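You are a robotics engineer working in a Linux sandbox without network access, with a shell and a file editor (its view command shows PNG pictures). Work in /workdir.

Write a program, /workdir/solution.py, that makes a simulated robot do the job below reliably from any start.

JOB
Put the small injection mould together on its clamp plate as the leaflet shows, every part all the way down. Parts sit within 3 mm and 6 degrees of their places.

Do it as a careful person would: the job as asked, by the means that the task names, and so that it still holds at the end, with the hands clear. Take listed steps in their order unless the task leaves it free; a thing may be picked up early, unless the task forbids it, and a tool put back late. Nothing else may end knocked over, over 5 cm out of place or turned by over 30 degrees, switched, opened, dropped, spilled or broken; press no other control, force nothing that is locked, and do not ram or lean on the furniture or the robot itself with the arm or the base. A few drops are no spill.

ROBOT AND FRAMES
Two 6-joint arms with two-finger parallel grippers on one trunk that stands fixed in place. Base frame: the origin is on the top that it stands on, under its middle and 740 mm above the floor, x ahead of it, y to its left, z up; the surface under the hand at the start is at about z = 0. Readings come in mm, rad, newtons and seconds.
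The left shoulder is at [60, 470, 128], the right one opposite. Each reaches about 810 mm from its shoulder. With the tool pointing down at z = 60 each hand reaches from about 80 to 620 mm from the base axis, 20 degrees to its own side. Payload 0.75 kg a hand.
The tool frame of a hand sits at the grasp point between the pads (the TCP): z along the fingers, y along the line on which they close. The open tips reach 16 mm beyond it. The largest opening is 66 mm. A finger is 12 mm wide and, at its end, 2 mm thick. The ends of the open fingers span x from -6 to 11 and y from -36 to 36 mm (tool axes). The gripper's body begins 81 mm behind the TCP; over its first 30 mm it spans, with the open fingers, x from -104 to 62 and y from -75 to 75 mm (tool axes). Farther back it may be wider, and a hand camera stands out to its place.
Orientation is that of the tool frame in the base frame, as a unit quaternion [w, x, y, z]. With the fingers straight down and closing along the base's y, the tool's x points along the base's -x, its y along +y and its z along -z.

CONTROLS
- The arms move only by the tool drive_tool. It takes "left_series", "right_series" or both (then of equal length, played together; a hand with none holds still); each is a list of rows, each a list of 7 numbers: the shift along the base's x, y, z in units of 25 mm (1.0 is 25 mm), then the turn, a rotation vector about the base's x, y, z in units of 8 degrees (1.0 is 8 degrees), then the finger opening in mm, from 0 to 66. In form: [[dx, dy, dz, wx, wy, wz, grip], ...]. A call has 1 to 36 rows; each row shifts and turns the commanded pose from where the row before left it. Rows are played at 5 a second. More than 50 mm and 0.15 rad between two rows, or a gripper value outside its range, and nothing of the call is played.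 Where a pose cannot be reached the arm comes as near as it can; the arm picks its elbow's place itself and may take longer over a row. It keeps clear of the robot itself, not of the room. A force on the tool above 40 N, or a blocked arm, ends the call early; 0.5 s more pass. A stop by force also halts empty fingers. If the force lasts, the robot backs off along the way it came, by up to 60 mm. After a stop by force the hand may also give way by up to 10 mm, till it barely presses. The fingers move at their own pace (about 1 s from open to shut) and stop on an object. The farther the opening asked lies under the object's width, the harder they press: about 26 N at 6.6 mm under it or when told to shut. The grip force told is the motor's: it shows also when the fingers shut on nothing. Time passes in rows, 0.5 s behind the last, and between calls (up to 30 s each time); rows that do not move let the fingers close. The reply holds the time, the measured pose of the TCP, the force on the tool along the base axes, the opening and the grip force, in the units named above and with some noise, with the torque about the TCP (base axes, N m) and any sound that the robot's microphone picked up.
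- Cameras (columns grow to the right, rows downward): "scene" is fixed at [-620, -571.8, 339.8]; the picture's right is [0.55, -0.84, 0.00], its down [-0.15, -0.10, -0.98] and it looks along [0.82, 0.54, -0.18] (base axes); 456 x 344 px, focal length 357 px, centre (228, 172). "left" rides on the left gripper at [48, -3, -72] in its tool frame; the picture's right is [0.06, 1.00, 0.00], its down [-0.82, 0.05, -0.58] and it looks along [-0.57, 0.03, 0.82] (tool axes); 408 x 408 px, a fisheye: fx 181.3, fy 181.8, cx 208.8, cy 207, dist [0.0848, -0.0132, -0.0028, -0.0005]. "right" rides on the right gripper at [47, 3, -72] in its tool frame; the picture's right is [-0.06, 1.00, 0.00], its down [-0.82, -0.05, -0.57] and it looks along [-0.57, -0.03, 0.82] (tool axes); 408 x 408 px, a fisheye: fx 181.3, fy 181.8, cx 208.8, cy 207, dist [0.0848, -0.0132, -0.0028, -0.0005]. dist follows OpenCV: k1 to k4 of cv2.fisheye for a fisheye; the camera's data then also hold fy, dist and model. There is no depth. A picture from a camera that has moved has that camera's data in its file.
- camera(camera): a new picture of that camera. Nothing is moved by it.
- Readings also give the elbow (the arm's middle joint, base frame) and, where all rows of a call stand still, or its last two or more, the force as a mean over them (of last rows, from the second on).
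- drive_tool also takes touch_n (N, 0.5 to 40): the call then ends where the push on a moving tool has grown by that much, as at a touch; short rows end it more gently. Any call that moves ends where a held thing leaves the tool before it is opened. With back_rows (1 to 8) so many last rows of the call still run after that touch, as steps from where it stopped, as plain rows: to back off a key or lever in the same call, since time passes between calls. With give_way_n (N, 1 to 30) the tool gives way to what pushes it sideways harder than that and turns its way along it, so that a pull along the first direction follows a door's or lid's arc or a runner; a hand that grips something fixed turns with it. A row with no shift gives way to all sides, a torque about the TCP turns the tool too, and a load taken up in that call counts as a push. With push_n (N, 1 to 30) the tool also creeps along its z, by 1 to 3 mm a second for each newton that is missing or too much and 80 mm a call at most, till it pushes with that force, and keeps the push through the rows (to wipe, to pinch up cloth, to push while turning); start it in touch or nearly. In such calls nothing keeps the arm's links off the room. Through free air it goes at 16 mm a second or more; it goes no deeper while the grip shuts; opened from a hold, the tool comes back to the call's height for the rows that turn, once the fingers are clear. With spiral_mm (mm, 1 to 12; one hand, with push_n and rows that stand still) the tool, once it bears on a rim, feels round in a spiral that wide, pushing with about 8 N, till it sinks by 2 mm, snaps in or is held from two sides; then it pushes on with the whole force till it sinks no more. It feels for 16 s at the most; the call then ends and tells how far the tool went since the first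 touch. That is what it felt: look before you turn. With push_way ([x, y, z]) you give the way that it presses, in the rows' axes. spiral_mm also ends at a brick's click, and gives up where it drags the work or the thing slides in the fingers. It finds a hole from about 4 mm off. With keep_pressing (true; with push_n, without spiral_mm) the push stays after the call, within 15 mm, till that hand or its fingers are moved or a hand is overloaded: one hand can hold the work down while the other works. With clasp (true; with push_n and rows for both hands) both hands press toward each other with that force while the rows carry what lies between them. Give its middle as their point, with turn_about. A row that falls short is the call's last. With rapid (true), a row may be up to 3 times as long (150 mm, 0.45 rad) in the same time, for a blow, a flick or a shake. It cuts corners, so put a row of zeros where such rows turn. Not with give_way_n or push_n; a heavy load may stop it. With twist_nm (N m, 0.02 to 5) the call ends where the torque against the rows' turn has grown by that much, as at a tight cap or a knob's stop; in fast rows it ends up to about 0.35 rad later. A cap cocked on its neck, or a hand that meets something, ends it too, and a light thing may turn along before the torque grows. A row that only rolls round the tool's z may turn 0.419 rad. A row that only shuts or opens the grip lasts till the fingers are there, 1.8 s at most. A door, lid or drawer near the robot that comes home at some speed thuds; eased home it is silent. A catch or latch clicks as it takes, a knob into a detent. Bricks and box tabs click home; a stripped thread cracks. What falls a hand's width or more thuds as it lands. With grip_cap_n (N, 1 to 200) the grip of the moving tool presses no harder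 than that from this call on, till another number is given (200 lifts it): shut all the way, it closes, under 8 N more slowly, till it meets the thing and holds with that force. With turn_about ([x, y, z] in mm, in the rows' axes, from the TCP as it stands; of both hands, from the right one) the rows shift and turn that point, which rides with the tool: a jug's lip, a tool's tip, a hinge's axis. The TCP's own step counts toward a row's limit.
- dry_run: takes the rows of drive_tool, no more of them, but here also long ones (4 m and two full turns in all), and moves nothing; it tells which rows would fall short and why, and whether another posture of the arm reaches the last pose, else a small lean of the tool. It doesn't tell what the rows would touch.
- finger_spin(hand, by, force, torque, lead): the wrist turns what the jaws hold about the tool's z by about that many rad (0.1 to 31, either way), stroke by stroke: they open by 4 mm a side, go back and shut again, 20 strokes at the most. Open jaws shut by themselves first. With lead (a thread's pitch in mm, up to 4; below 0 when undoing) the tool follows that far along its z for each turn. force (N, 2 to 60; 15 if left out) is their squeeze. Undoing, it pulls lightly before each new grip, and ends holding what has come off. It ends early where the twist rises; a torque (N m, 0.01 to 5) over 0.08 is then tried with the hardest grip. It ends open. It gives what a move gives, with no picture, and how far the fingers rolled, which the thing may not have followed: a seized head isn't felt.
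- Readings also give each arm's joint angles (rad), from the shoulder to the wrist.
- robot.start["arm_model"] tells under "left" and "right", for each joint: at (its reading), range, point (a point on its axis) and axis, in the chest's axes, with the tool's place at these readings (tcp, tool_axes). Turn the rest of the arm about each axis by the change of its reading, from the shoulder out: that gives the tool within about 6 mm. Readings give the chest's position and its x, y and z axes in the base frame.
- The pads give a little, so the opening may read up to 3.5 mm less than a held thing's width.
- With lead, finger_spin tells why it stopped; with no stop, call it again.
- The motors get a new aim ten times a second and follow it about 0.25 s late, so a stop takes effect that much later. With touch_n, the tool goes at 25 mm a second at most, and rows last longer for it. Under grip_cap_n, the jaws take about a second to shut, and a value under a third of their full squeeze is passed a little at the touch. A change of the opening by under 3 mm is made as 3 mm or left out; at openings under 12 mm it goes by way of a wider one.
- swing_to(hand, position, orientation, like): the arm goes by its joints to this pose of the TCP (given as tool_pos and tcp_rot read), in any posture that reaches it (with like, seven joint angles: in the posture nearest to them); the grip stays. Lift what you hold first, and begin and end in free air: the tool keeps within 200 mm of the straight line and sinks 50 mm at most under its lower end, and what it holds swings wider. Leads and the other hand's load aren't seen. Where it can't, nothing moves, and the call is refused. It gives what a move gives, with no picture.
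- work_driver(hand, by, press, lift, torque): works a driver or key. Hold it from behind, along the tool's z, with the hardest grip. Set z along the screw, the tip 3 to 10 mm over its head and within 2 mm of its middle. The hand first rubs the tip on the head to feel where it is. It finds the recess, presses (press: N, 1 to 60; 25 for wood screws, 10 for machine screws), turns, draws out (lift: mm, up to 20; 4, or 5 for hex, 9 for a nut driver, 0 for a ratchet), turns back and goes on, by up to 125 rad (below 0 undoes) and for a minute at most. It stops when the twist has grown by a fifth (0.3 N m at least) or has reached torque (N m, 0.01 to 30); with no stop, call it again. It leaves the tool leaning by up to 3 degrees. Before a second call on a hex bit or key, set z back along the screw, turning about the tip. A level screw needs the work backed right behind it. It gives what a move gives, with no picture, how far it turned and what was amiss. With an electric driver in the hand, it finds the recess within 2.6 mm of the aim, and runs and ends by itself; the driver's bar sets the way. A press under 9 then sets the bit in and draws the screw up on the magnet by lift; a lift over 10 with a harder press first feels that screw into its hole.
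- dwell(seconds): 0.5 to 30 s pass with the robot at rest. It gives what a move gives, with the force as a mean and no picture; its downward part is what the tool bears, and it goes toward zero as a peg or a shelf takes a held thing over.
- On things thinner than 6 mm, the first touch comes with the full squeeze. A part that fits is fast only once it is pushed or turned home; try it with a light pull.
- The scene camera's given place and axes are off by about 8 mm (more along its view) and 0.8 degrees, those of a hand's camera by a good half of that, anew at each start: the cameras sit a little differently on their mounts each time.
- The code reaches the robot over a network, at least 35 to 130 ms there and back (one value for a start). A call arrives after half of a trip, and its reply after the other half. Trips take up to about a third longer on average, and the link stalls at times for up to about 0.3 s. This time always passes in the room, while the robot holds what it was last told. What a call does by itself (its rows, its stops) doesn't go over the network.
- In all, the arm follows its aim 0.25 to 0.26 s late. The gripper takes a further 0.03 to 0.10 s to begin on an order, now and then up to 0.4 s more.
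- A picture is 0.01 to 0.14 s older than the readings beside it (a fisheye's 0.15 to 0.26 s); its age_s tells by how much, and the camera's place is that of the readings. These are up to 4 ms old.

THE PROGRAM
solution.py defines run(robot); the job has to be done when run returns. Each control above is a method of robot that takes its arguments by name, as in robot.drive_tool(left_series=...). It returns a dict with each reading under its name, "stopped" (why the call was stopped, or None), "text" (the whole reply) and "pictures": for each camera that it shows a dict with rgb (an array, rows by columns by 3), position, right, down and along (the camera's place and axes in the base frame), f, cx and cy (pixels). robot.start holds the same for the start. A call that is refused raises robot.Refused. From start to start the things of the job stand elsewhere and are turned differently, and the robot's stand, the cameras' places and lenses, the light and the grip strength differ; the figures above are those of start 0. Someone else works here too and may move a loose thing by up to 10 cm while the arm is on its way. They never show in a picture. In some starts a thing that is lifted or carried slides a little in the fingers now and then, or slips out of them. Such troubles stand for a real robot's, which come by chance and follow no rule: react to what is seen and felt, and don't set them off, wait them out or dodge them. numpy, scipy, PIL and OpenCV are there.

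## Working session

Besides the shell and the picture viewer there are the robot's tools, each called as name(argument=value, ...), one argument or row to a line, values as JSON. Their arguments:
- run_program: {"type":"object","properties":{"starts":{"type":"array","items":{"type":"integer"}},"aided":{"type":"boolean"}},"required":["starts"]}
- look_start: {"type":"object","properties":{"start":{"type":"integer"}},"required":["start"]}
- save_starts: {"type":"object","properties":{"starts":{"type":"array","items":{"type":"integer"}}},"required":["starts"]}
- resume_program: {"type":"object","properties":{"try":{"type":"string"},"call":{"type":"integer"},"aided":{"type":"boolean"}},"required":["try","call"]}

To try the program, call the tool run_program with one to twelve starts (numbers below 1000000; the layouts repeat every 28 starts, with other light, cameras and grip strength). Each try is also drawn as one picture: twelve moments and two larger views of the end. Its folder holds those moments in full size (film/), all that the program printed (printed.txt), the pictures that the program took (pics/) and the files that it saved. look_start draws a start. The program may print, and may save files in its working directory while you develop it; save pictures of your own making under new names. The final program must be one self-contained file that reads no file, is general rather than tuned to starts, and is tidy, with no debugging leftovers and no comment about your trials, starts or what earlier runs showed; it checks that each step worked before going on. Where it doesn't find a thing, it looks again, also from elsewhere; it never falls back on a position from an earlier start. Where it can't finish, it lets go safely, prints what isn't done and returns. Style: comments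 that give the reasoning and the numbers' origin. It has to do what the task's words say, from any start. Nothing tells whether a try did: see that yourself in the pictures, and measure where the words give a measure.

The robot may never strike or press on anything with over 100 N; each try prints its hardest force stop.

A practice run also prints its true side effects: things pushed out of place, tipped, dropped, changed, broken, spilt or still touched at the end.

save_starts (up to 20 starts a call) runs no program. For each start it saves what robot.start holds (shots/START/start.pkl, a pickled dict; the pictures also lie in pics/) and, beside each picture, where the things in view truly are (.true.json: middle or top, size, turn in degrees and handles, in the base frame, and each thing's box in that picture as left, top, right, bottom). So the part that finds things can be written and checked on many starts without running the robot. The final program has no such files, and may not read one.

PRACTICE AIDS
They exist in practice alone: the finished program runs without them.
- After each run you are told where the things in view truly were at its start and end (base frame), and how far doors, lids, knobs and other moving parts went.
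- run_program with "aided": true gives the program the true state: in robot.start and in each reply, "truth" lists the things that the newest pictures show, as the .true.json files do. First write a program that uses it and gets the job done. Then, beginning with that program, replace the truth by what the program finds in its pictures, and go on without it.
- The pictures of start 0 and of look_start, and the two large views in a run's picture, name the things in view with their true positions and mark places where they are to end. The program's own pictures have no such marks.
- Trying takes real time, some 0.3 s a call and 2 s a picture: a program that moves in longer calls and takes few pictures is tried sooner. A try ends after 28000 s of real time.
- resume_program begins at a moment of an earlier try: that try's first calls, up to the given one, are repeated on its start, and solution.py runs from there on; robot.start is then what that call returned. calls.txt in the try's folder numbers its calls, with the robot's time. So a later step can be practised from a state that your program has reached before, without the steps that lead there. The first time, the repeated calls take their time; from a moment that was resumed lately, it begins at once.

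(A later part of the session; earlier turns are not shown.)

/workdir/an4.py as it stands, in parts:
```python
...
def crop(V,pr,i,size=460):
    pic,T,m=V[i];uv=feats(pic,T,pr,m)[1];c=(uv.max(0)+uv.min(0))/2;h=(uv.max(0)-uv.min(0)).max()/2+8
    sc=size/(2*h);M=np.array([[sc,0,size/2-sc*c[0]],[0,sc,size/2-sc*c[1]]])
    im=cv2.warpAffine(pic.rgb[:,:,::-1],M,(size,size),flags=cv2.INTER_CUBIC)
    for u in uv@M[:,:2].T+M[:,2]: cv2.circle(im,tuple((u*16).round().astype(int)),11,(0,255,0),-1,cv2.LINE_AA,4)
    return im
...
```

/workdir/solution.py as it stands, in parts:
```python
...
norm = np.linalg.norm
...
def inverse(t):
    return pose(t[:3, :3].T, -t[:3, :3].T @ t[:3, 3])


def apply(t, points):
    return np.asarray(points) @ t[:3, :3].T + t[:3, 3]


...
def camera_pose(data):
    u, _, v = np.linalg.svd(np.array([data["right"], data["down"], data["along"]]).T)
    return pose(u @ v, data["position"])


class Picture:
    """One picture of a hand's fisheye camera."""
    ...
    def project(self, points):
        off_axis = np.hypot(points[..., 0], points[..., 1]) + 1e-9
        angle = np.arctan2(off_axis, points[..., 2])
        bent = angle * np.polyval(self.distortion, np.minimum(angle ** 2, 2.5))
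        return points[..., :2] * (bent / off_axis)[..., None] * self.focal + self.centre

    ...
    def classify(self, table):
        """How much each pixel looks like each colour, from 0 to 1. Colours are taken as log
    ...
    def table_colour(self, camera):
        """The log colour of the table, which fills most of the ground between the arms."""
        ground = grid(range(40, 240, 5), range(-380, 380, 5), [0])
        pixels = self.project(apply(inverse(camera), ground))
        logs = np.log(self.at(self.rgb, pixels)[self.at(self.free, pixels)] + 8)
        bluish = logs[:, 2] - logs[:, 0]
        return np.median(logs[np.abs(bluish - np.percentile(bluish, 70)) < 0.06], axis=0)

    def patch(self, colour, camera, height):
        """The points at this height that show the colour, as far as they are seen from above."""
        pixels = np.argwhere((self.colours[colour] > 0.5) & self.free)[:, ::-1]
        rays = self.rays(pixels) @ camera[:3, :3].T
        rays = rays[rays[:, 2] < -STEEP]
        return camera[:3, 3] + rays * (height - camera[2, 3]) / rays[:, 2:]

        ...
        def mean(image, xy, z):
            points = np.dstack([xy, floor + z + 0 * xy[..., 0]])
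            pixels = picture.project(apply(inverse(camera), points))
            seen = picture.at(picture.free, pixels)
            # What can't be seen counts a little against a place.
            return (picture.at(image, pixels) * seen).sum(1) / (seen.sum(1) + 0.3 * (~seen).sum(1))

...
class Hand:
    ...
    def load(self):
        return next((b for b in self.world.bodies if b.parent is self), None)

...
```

```bash
cd /workdir && cmp solution.py runs/051_start3001/solution.py && echo same; for d in runs/051_*; do echo "$d: [$(cat $d/printed.txt)] pics $(ls $d/pics/*.png | wc -l)"; done; sed -n 1,4p runs/051_start3012/calls.txt | cut -c1-260; sed -n 24,40p runs/051_start3012/calls.txt | cut -c1-260; ls runs/051_start3012/pics | head -12
```

```text
same
runs/051_start3001: [] pics 80
runs/051_start3002: [] pics 80
runs/051_start3003: [] pics 81
runs/051_start3004: [] pics 78
runs/051_start3005: [] pics 80
runs/051_start3006: [] pics 78
runs/051_start3007: [] pics 80
runs/051_start3008: [] pics 80
runs/051_start3009: [] pics 78
runs/051_start3010: [] pics 78
runs/051_start3011: [] pics 80
runs/051_start3012: [] pics 88
1 1.8 s swing_to
2 4.1 s drive_tool
3 4.9 s swing_to
4 7.2 s drive_tool
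24 69.4 s drive_tool
25 71.0 s drive_tool
26 72.8 s drive_tool
27 74.2 s drive_tool
28 78.1 s drive_tool
29 78.2 s camera
30 85.6 s drive_tool
31 90.0 s drive_tool
32 90.2 s camera
33 93.9 s drive_tool
34 95.4 s drive_tool
35 95.5 s camera
36 100.5 s drive_tool
37 100.6 s camera
38 103.9 s drive_tool
39 105.6 s drive_tool
40 106.4 s swing_to
000_left.json
000_left.png
000_right.json
000_right.png
000_scene.json
000_scene.png
007_left.json
007_left.png
010_left.json
010_left.png
014_right.json
014_right.png
```

```bash
cd /workdir && cat > chk.py <<'E'
import glob, json, numpy as np, cv2
from PIL import Image, ImageDraw
import solution as S
M = {3001:(162,51),3002:(165,11),3003:(127,46),3004:(140,43),3005:(154,-46),3006:(152,-14),3007:(127,-52),3008:(154,-21),3009:(150,-35),3010:(145,-51),3011:(116,35),3012:(127,113)}
W = Image.new('RGB', (6*230, 4*230))
for i, (s, xy) in enumerate(M.items()):
    rows = []; table = {}
    for f in sorted(glob.glob(f'runs/051_start{s}/pics/*.json'))[3:]:
        d = json.load(open(f)); d['rgb'] = np.array(Image.open(f[:-4] + 'png').convert('RGB'))
        p = S.Picture(d); cam = S.camera_pose(d); h = f.split('_')[-1]
        if h not in table: table[h] = p.table_colour(cam)
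        p.classify(table[h])
        def count(col, z, r):
            pts = p.patch(col, cam, z)
            near = pts[np.linalg.norm(pts[:, :2] - xy, axis=1) < r]
            if len(near) < 20: return 0
            c = (near[:, 1].min() + near[:, 1].max()) / 2
            return min((near[:, 1] > c + 12).sum(), (near[:, 1] < c - 12).sum())
        rows.append((f, d['rgb'], p, cam, count('blue', 55, 65), count('copper', 88, 45) * (count('yellow', 120, 200) < 300), count('red', 30, 55)))
    a = max(rows[10:40], key=lambda r: r[4]); b = max(rows[-30:-12], key=lambda r: r[5])
    for j, (r, z) in enumerate(((a, 45), (b, 82))):
        c = r[2].project(S.apply(S.inverse(r[3]), np.array([*xy, z])))
        im = Image.fromarray(r[1]).crop((c[0]-85, c[1]-85, c[0]+85, c[1]+85)).resize((230, 230), Image.LANCZOS)
        ImageDraw.Draw(im).text((3, 3), f"{s} {r[0].split('/')[-1][:3]}", fill='yellow')
        W.paste(im, ((i % 6) * 230, (i // 6 * 2 + j) * 230))
W.save('v/a.png')
E
python3 chk.py
```

```text
(no output)
```

View /workdir/v/a.png

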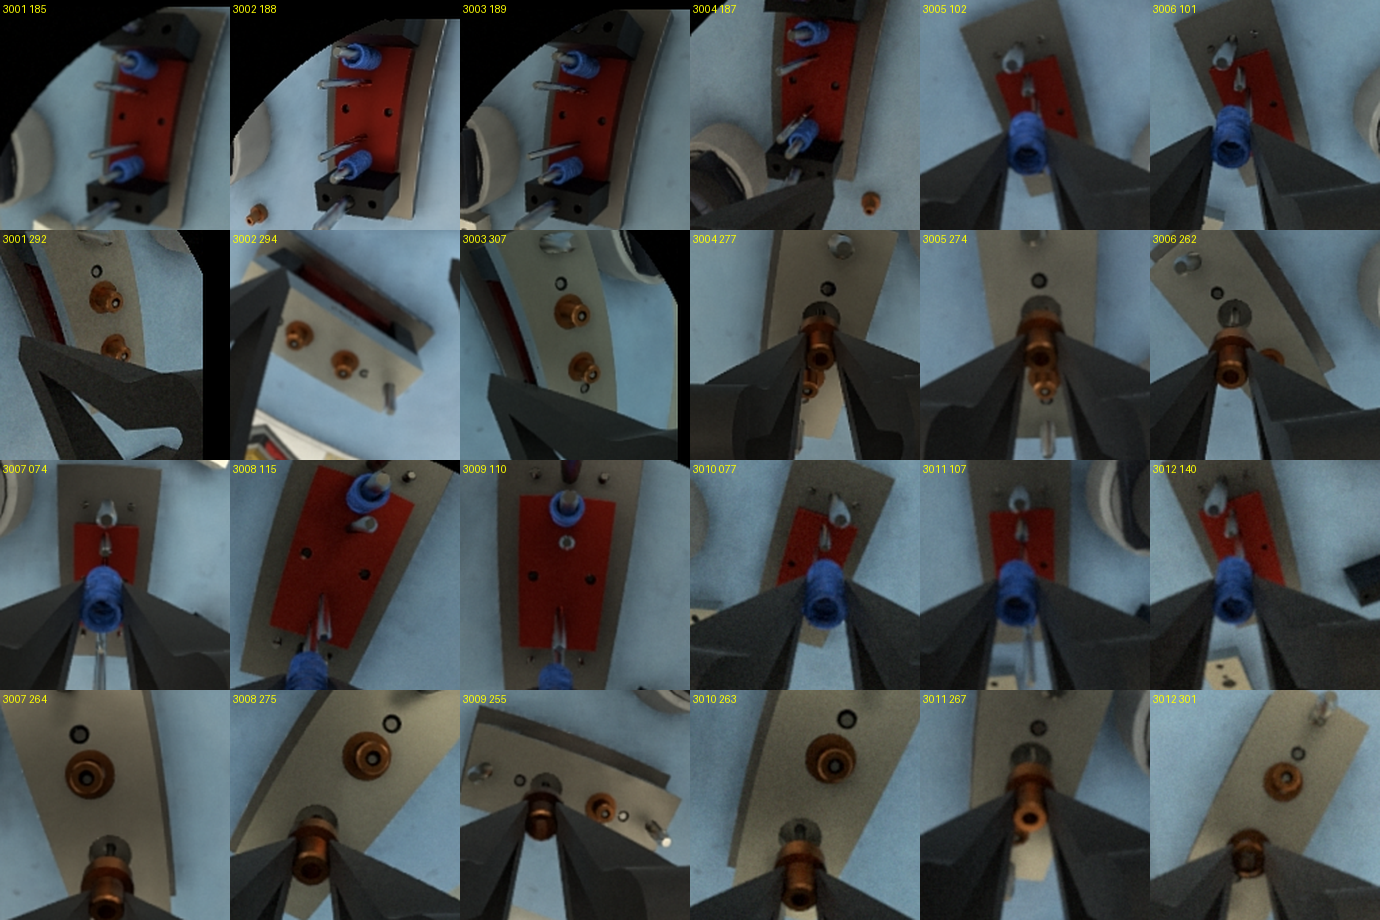

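```bash
cd /workdir && cat > chk2.py <<'E'
import glob, json, numpy as np
from PIL import Image, ImageDraw
import solution as S
M = {3001:(162,51),3002:(165,11),3003:(127,46),3004:(140,43),3005:(154,-46),3006:(152,-14),3007:(127,-52),3008:(154,-21),3009:(150,-35),3010:(145,-51),3011:(116,35),3012:(127,113)}
W = Image.new('RGB', (6*230, 4*230))
import itertools
for i, (s, xy) in enumerate(M.items()):
    fs = sorted(glob.glob(f'runs/051_start{s}/pics/*.json'))[7:]
    groups = [list(g) for k, g in itertools.groupby(fs, key=lambda f: f.split('_')[-1])]
    print(s, ' | '.join(g[0].split('_')[-1][0] + ' ' + ' '.join(str(int(f.split('/')[-1][:3])) for f in g) for g in groups))
    rows = []; table = {}
    for f in sorted(glob.glob(f'runs/051_start{s}/pics/*.json'))[3:]:
        d = json.load(open(f)); d['rgb'] = np.array(Image.open(f[:-4] + 'png').convert('RGB'))
        p = S.Picture(d); cam = S.camera_pose(d); h = f.split('_')[-1]
        if h not in table: table[h] = p.table_colour(cam)
        p.classify(table[h])
        def count(col, z, r):
            if p.colours[col][215:250, 195:222].mean() > 0.25: return 0
            pts = p.patch(col, cam, z); near = pts[np.linalg.norm(pts[:, :2] - xy, axis=1) < r]
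            if len(near) < 20: return 0
            c = (np.percentile(near[:, 1], 2) + np.percentile(near[:, 1], 98)) / 2
            return min((near[:, 1] > c + 12).sum(), (near[:, 1] < c - 12).sum())
        rows.append((f, d['rgb'], p, cam, count('blue', 55, 70), count('copper', 88, 50)))
    a = [r for r in rows[10:48] if r[4] > 50][-1]; b = [r for r in rows[-30:-14] if r[5] > 70][-1]
    for j, (r, z) in enumerate(((a, 45), (b, 82))):
        c = r[2].project(S.apply(S.inverse(r[3]), np.array([*xy, z])))
        im = Image.fromarray(r[1]).crop((c[0]-85, c[1]-85, c[0]+85, c[1]+85)).resize((230, 230), Image.LANCZOS)
        ImageDraw.Draw(im).text((3, 3), f"{s} {r[0].split('/')[-1][:3]}", fill='yellow')
        W.paste(im, ((i % 6) * 230, (i // 6 * 2 + j) * 230))
W.save('v/a.png')
E
python3 chk2.py
```

```text
3001 l 21 23 31 34 38 41 52 55 57 66 69 71 74 87 | r 91 93 104 107 109 111 122 | l 126 128 135 137 140 154 156 159 161 168 170 172 176 185 187 189 196 198 202 211 | r 215 217 222 224 227 230 253 255 257 263 265 267 271 292 294 296 303 305 309 318 321 323 329 331 334 360 362 364 370 372 376 386
3002 l 22 25 33 36 39 42 55 58 | r 62 65 72 75 79 81 92 95 97 104 107 109 111 127 | l 131 133 140 142 145 158 160 163 170 173 176 188 191 193 199 201 205 213 | r 217 219 226 229 232 234 254 256 258 265 267 269 272 274 294 296 299 305 307 311 325 327 329 336 338 341 372 374 376 384 386 389 398
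3003 l 21 23 31 34 36 39 55 | r 59 62 69 72 74 78 91 94 96 104 108 111 114 123 | l 127 129 136 139 143 154 157 159 166 169 172 175 189 192 194 200 202 206 208 221 | r 224 226 234 236 240 243 263 265 267 274 276 278 280 307 309 311 319 321 326 335 337 339 345 347 351 381 383 386 392 394 396 399 411
3004 l 22 25 33 36 39 41 60 | r 64 67 74 77 79 82 93 96 98 106 109 112 114 124 | l 127 130 138 140 144 156 158 161 167 170 173 187 190 192 199 202 205 217 | r 221 223 228 231 234 238 258 260 262 268 271 275 277 298 300 302 308 310 315 328 331 333 340 342 345 381 383 385 392 394 399 408
3005 l 21 24 31 34 36 39 50 | r 54 57 64 67 69 72 84 87 89 96 99 102 104 115 | l 119 121 128 130 133 148 150 153 155 161 164 170 185 188 190 196 198 202 214 | r 217 219 228 230 233 240 257 260 262 267 269 272 274 296 299 301 308 310 313 325 327 329 335 338 343 358 361 363 369 371 375 387 389
3006 l 22 24 32 35 38 40 52 | r 56 59 66 69 71 73 87 90 92 99 101 104 106 118 | l 122 124 133 136 139 151 153 155 162 164 169 181 184 186 192 195 201 210 | r 214 216 221 223 227 230 250 252 254 260 262 265 267 286 288 290 296 299 302 312 315 317 323 325 328 351 354 356 362 364 367 374
3007 r 21 23 31 34 37 40 56 | l 60 63 71 74 76 79 87 90 92 99 101 104 106 118 | r 122 124 128 130 137 139 143 153 156 158 164 167 170 179 181 183 190 192 196 204 | l 208 210 216 219 222 225 248 251 253 258 260 262 264 291 293 295 301 304 307 317 320 322 328 330 333 367 369 372 378 380 382 390
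3008 r 20 22 27 29 38 42 45 47 57 | l 61 64 71 74 76 80 93 95 97 104 107 109 115 129 | r 133 135 144 147 150 160 163 165 171 174 177 193 195 197 205 207 211 221 | l 225 227 232 234 236 239 257 260 262 267 269 272 275 292 294 296 303 305 308 316 318 320 326 328 331 369 371 373 379 381 384 392
3009 r 20 23 30 33 36 40 53 | l 57 60 67 70 73 76 88 91 93 100 103 106 110 119 | r 123 125 132 134 138 148 151 153 161 163 166 175 178 180 186 189 192 201 | l 204 207 212 214 218 220 240 242 244 250 252 255 259 284 286 288 295 297 300 311 313 315 321 323 327 351 353 356 362 364 367 378
3010 r 20 22 30 33 37 39 58 | l 62 65 72 75 77 80 91 94 96 104 107 110 113 126 | r 130 132 139 141 145 154 156 158 165 167 171 181 183 185 192 194 198 206 | l 210 212 217 220 223 225 245 247 249 256 258 261 263 281 283 285 292 295 299 312 314 316 323 325 329 355 357 359 366 368 371 379
3011 l 20 23 31 33 36 38 50 | r 54 57 64 67 69 73 90 93 95 102 105 107 109 113 121 | l 125 127 134 137 140 149 151 154 160 163 166 175 177 180 187 189 193 208 | r 212 214 219 222 225 227 249 251 254 260 262 265 267 284 286 288 295 297 301 312 314 316 322 324 328 354 356 359 365 367 370 382 384
3012 l 21 24 28 31 39 43 47 50 60 63 65 73 75 79 82 91 94 96 105 108 111 123 | r 127 129 136 138 140 144 153 | l 157 159 166 168 171 186 188 190 193 199 202 205 215 217 219 222 228 230 234 246 249 251 256 258 261 264 280 | r 283 286 291 294 297 301 317 319 321 327 330 338 350 352 354 360 362 365 400 403 405 412 414 417 431
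```

View /workdir/v/a.png

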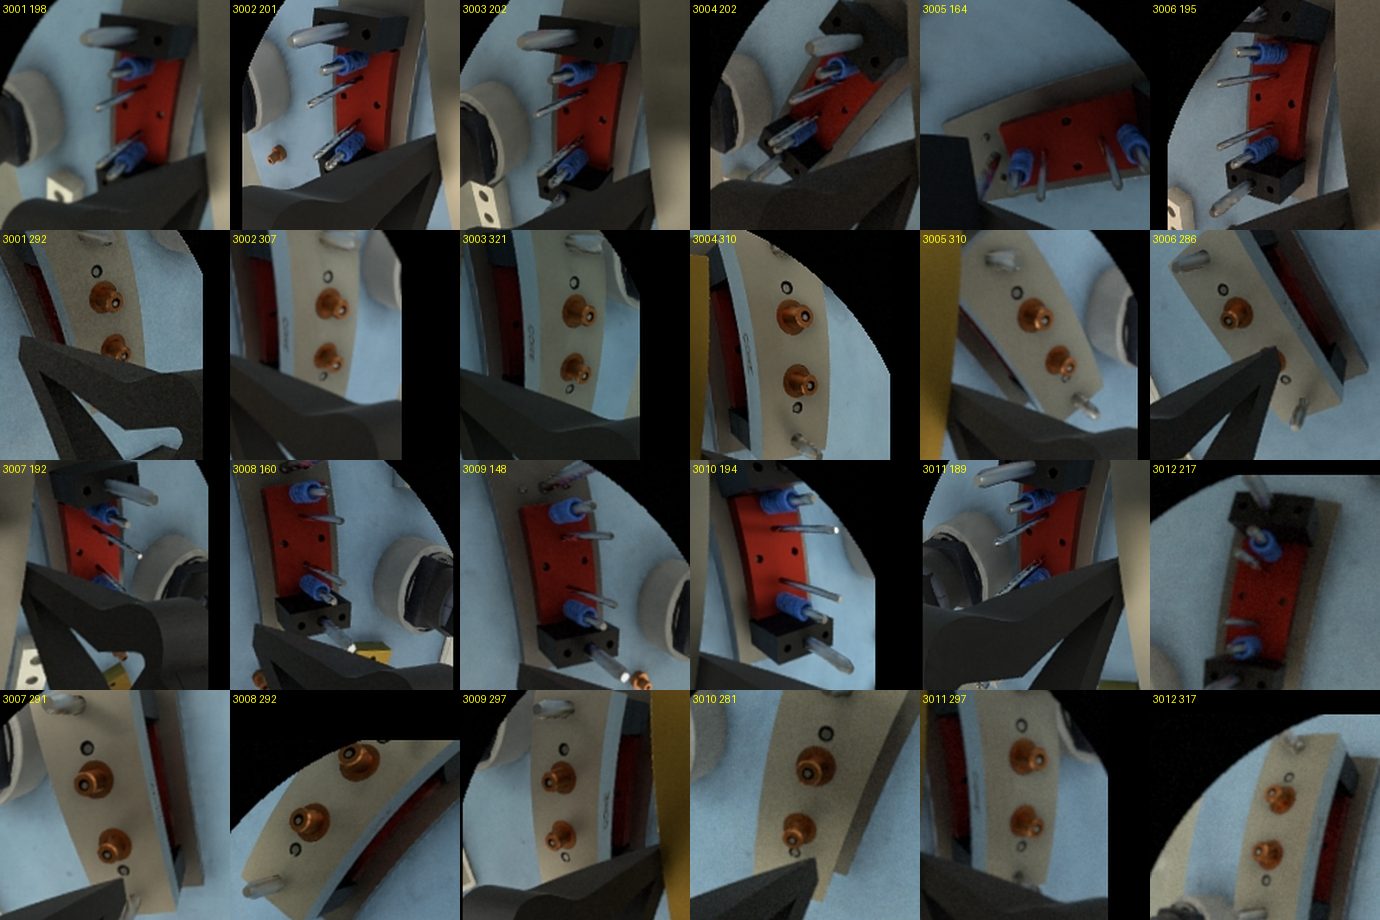

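```bash
cd /workdir && python3 - <<'E'
import glob
from PIL import Image, ImageDraw
R = [(3007,(122,124,128,130,137)),(3008,(20,22,27,29,38)),(3012,(21,24,28,31,39)),(3012,(188,190,217,219,222)),(3005,(148,150,153,155,161))]
W = Image.new('RGB', (5*260, 5*260))
for i,(s,ns) in enumerate(R):
    for j,n in enumerate(ns):
        im = Image.open(glob.glob(f'runs/051_start{s}/pics/{n:03d}_*.png')[0]).convert('RGB').crop((50,0,360,310)).resize((260,260), Image.LANCZOS)
        ImageDraw.Draw(im).text((3,3), f'{s} {n}', fill='yellow'); W.paste(im,(j*260,i*260))
W.save('v/a.png')
E
for a in "3007 121 131" "3008 19 30" "3012 20 32"; do set -- $a; echo "$1: $(awk -v a=$2 -v b=$3 '$1>=a && $1<=b {printf "%s:%s(%s) ", $1, $4, $2}' runs/051_start$1/calls.txt)"; done
```

```text
3007: 121:drive_tool(276.1) 122:drive_tool(278.2) 123:camera(278.2) 124:drive_tool(286.9) 125:camera(287.0) 126:drive_tool(290.3) 127:camera(290.4) 128:drive_tool(293.0) 129:drive_tool(294.6) 130:drive_tool(296.2) 131:drive_tool(297.4) 
3008: 19:drive_tool(48.4) 20:camera(48.5) 21:drive_tool(52.6) 22:camera(52.7) 23:drive_tool(55.7) 24:drive_tool(57.5) 25:drive_tool(60.2) 26:drive_tool(62.0) 27:drive_tool(63.5) 28:drive_tool(66.9) 29:camera(67.0) 30:drive_tool(73.1) 
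3012: 20:drive_tool(60.5) 21:camera(60.6) 22:drive_tool(65.5) 23:camera(65.6) 24:drive_tool(69.4) 25:drive_tool(71.0) 26:drive_tool(72.8) 27:drive_tool(74.2) 28:drive_tool(78.1) 29:camera(78.2) 30:drive_tool(85.6) 31:drive_tool(90.0) 32:camera(90.2) 
```

View /workdir/v/a.png

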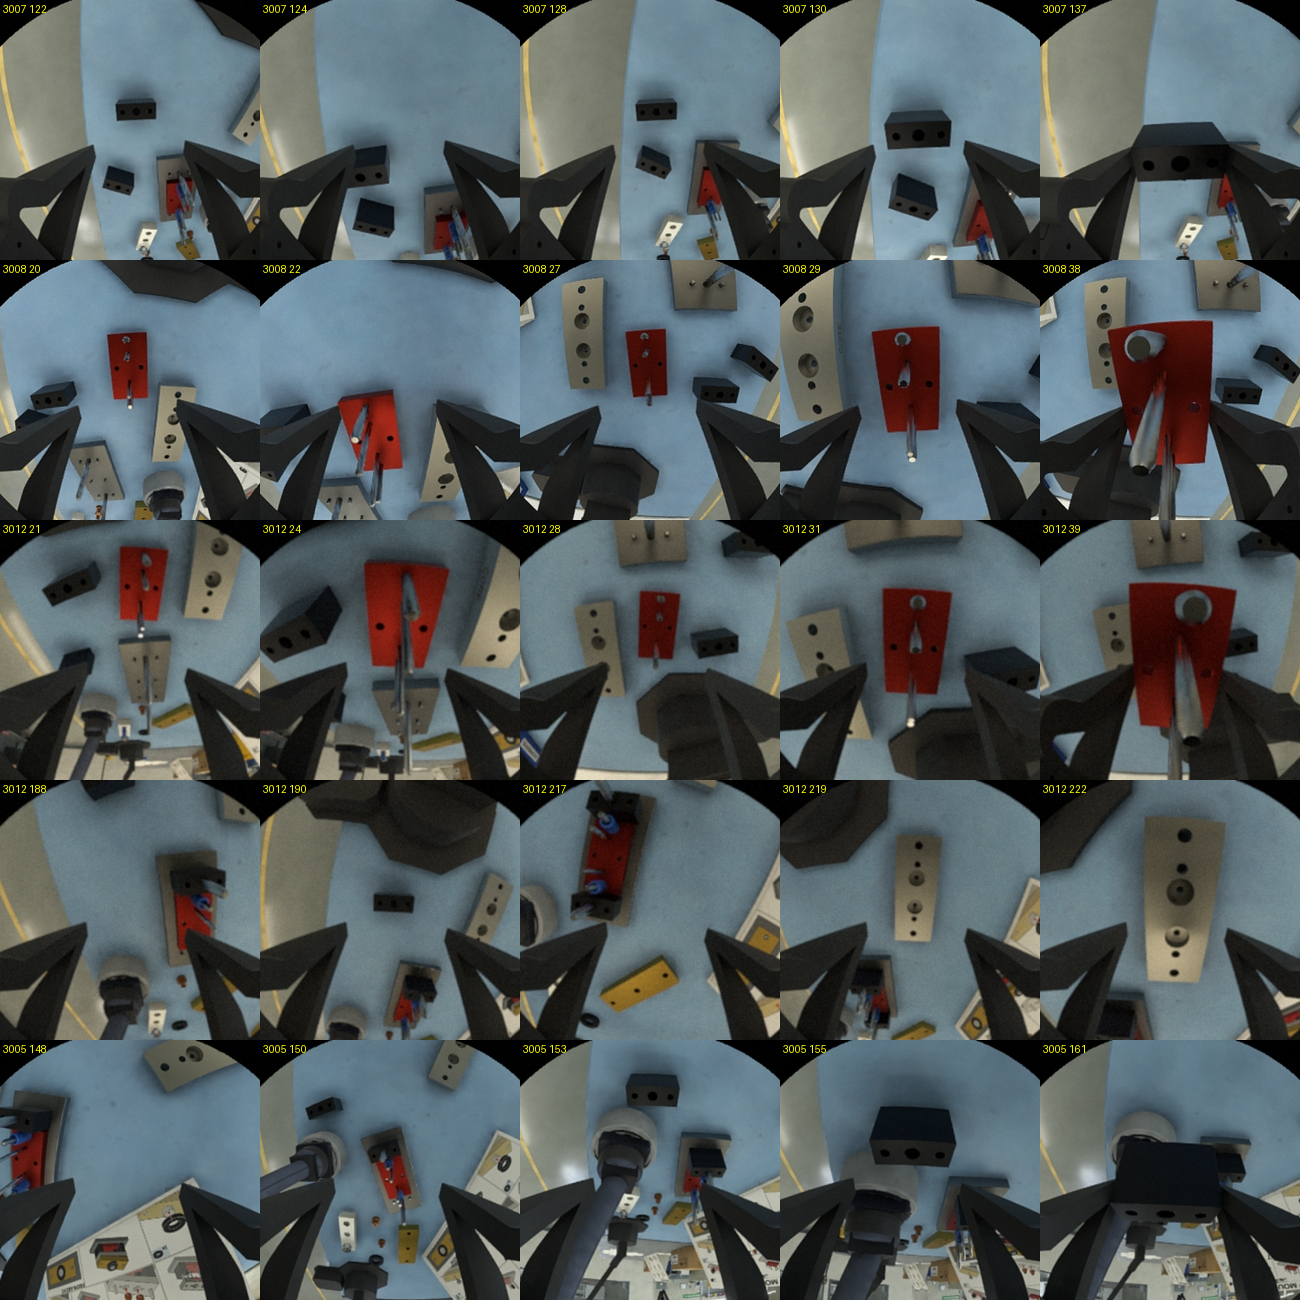

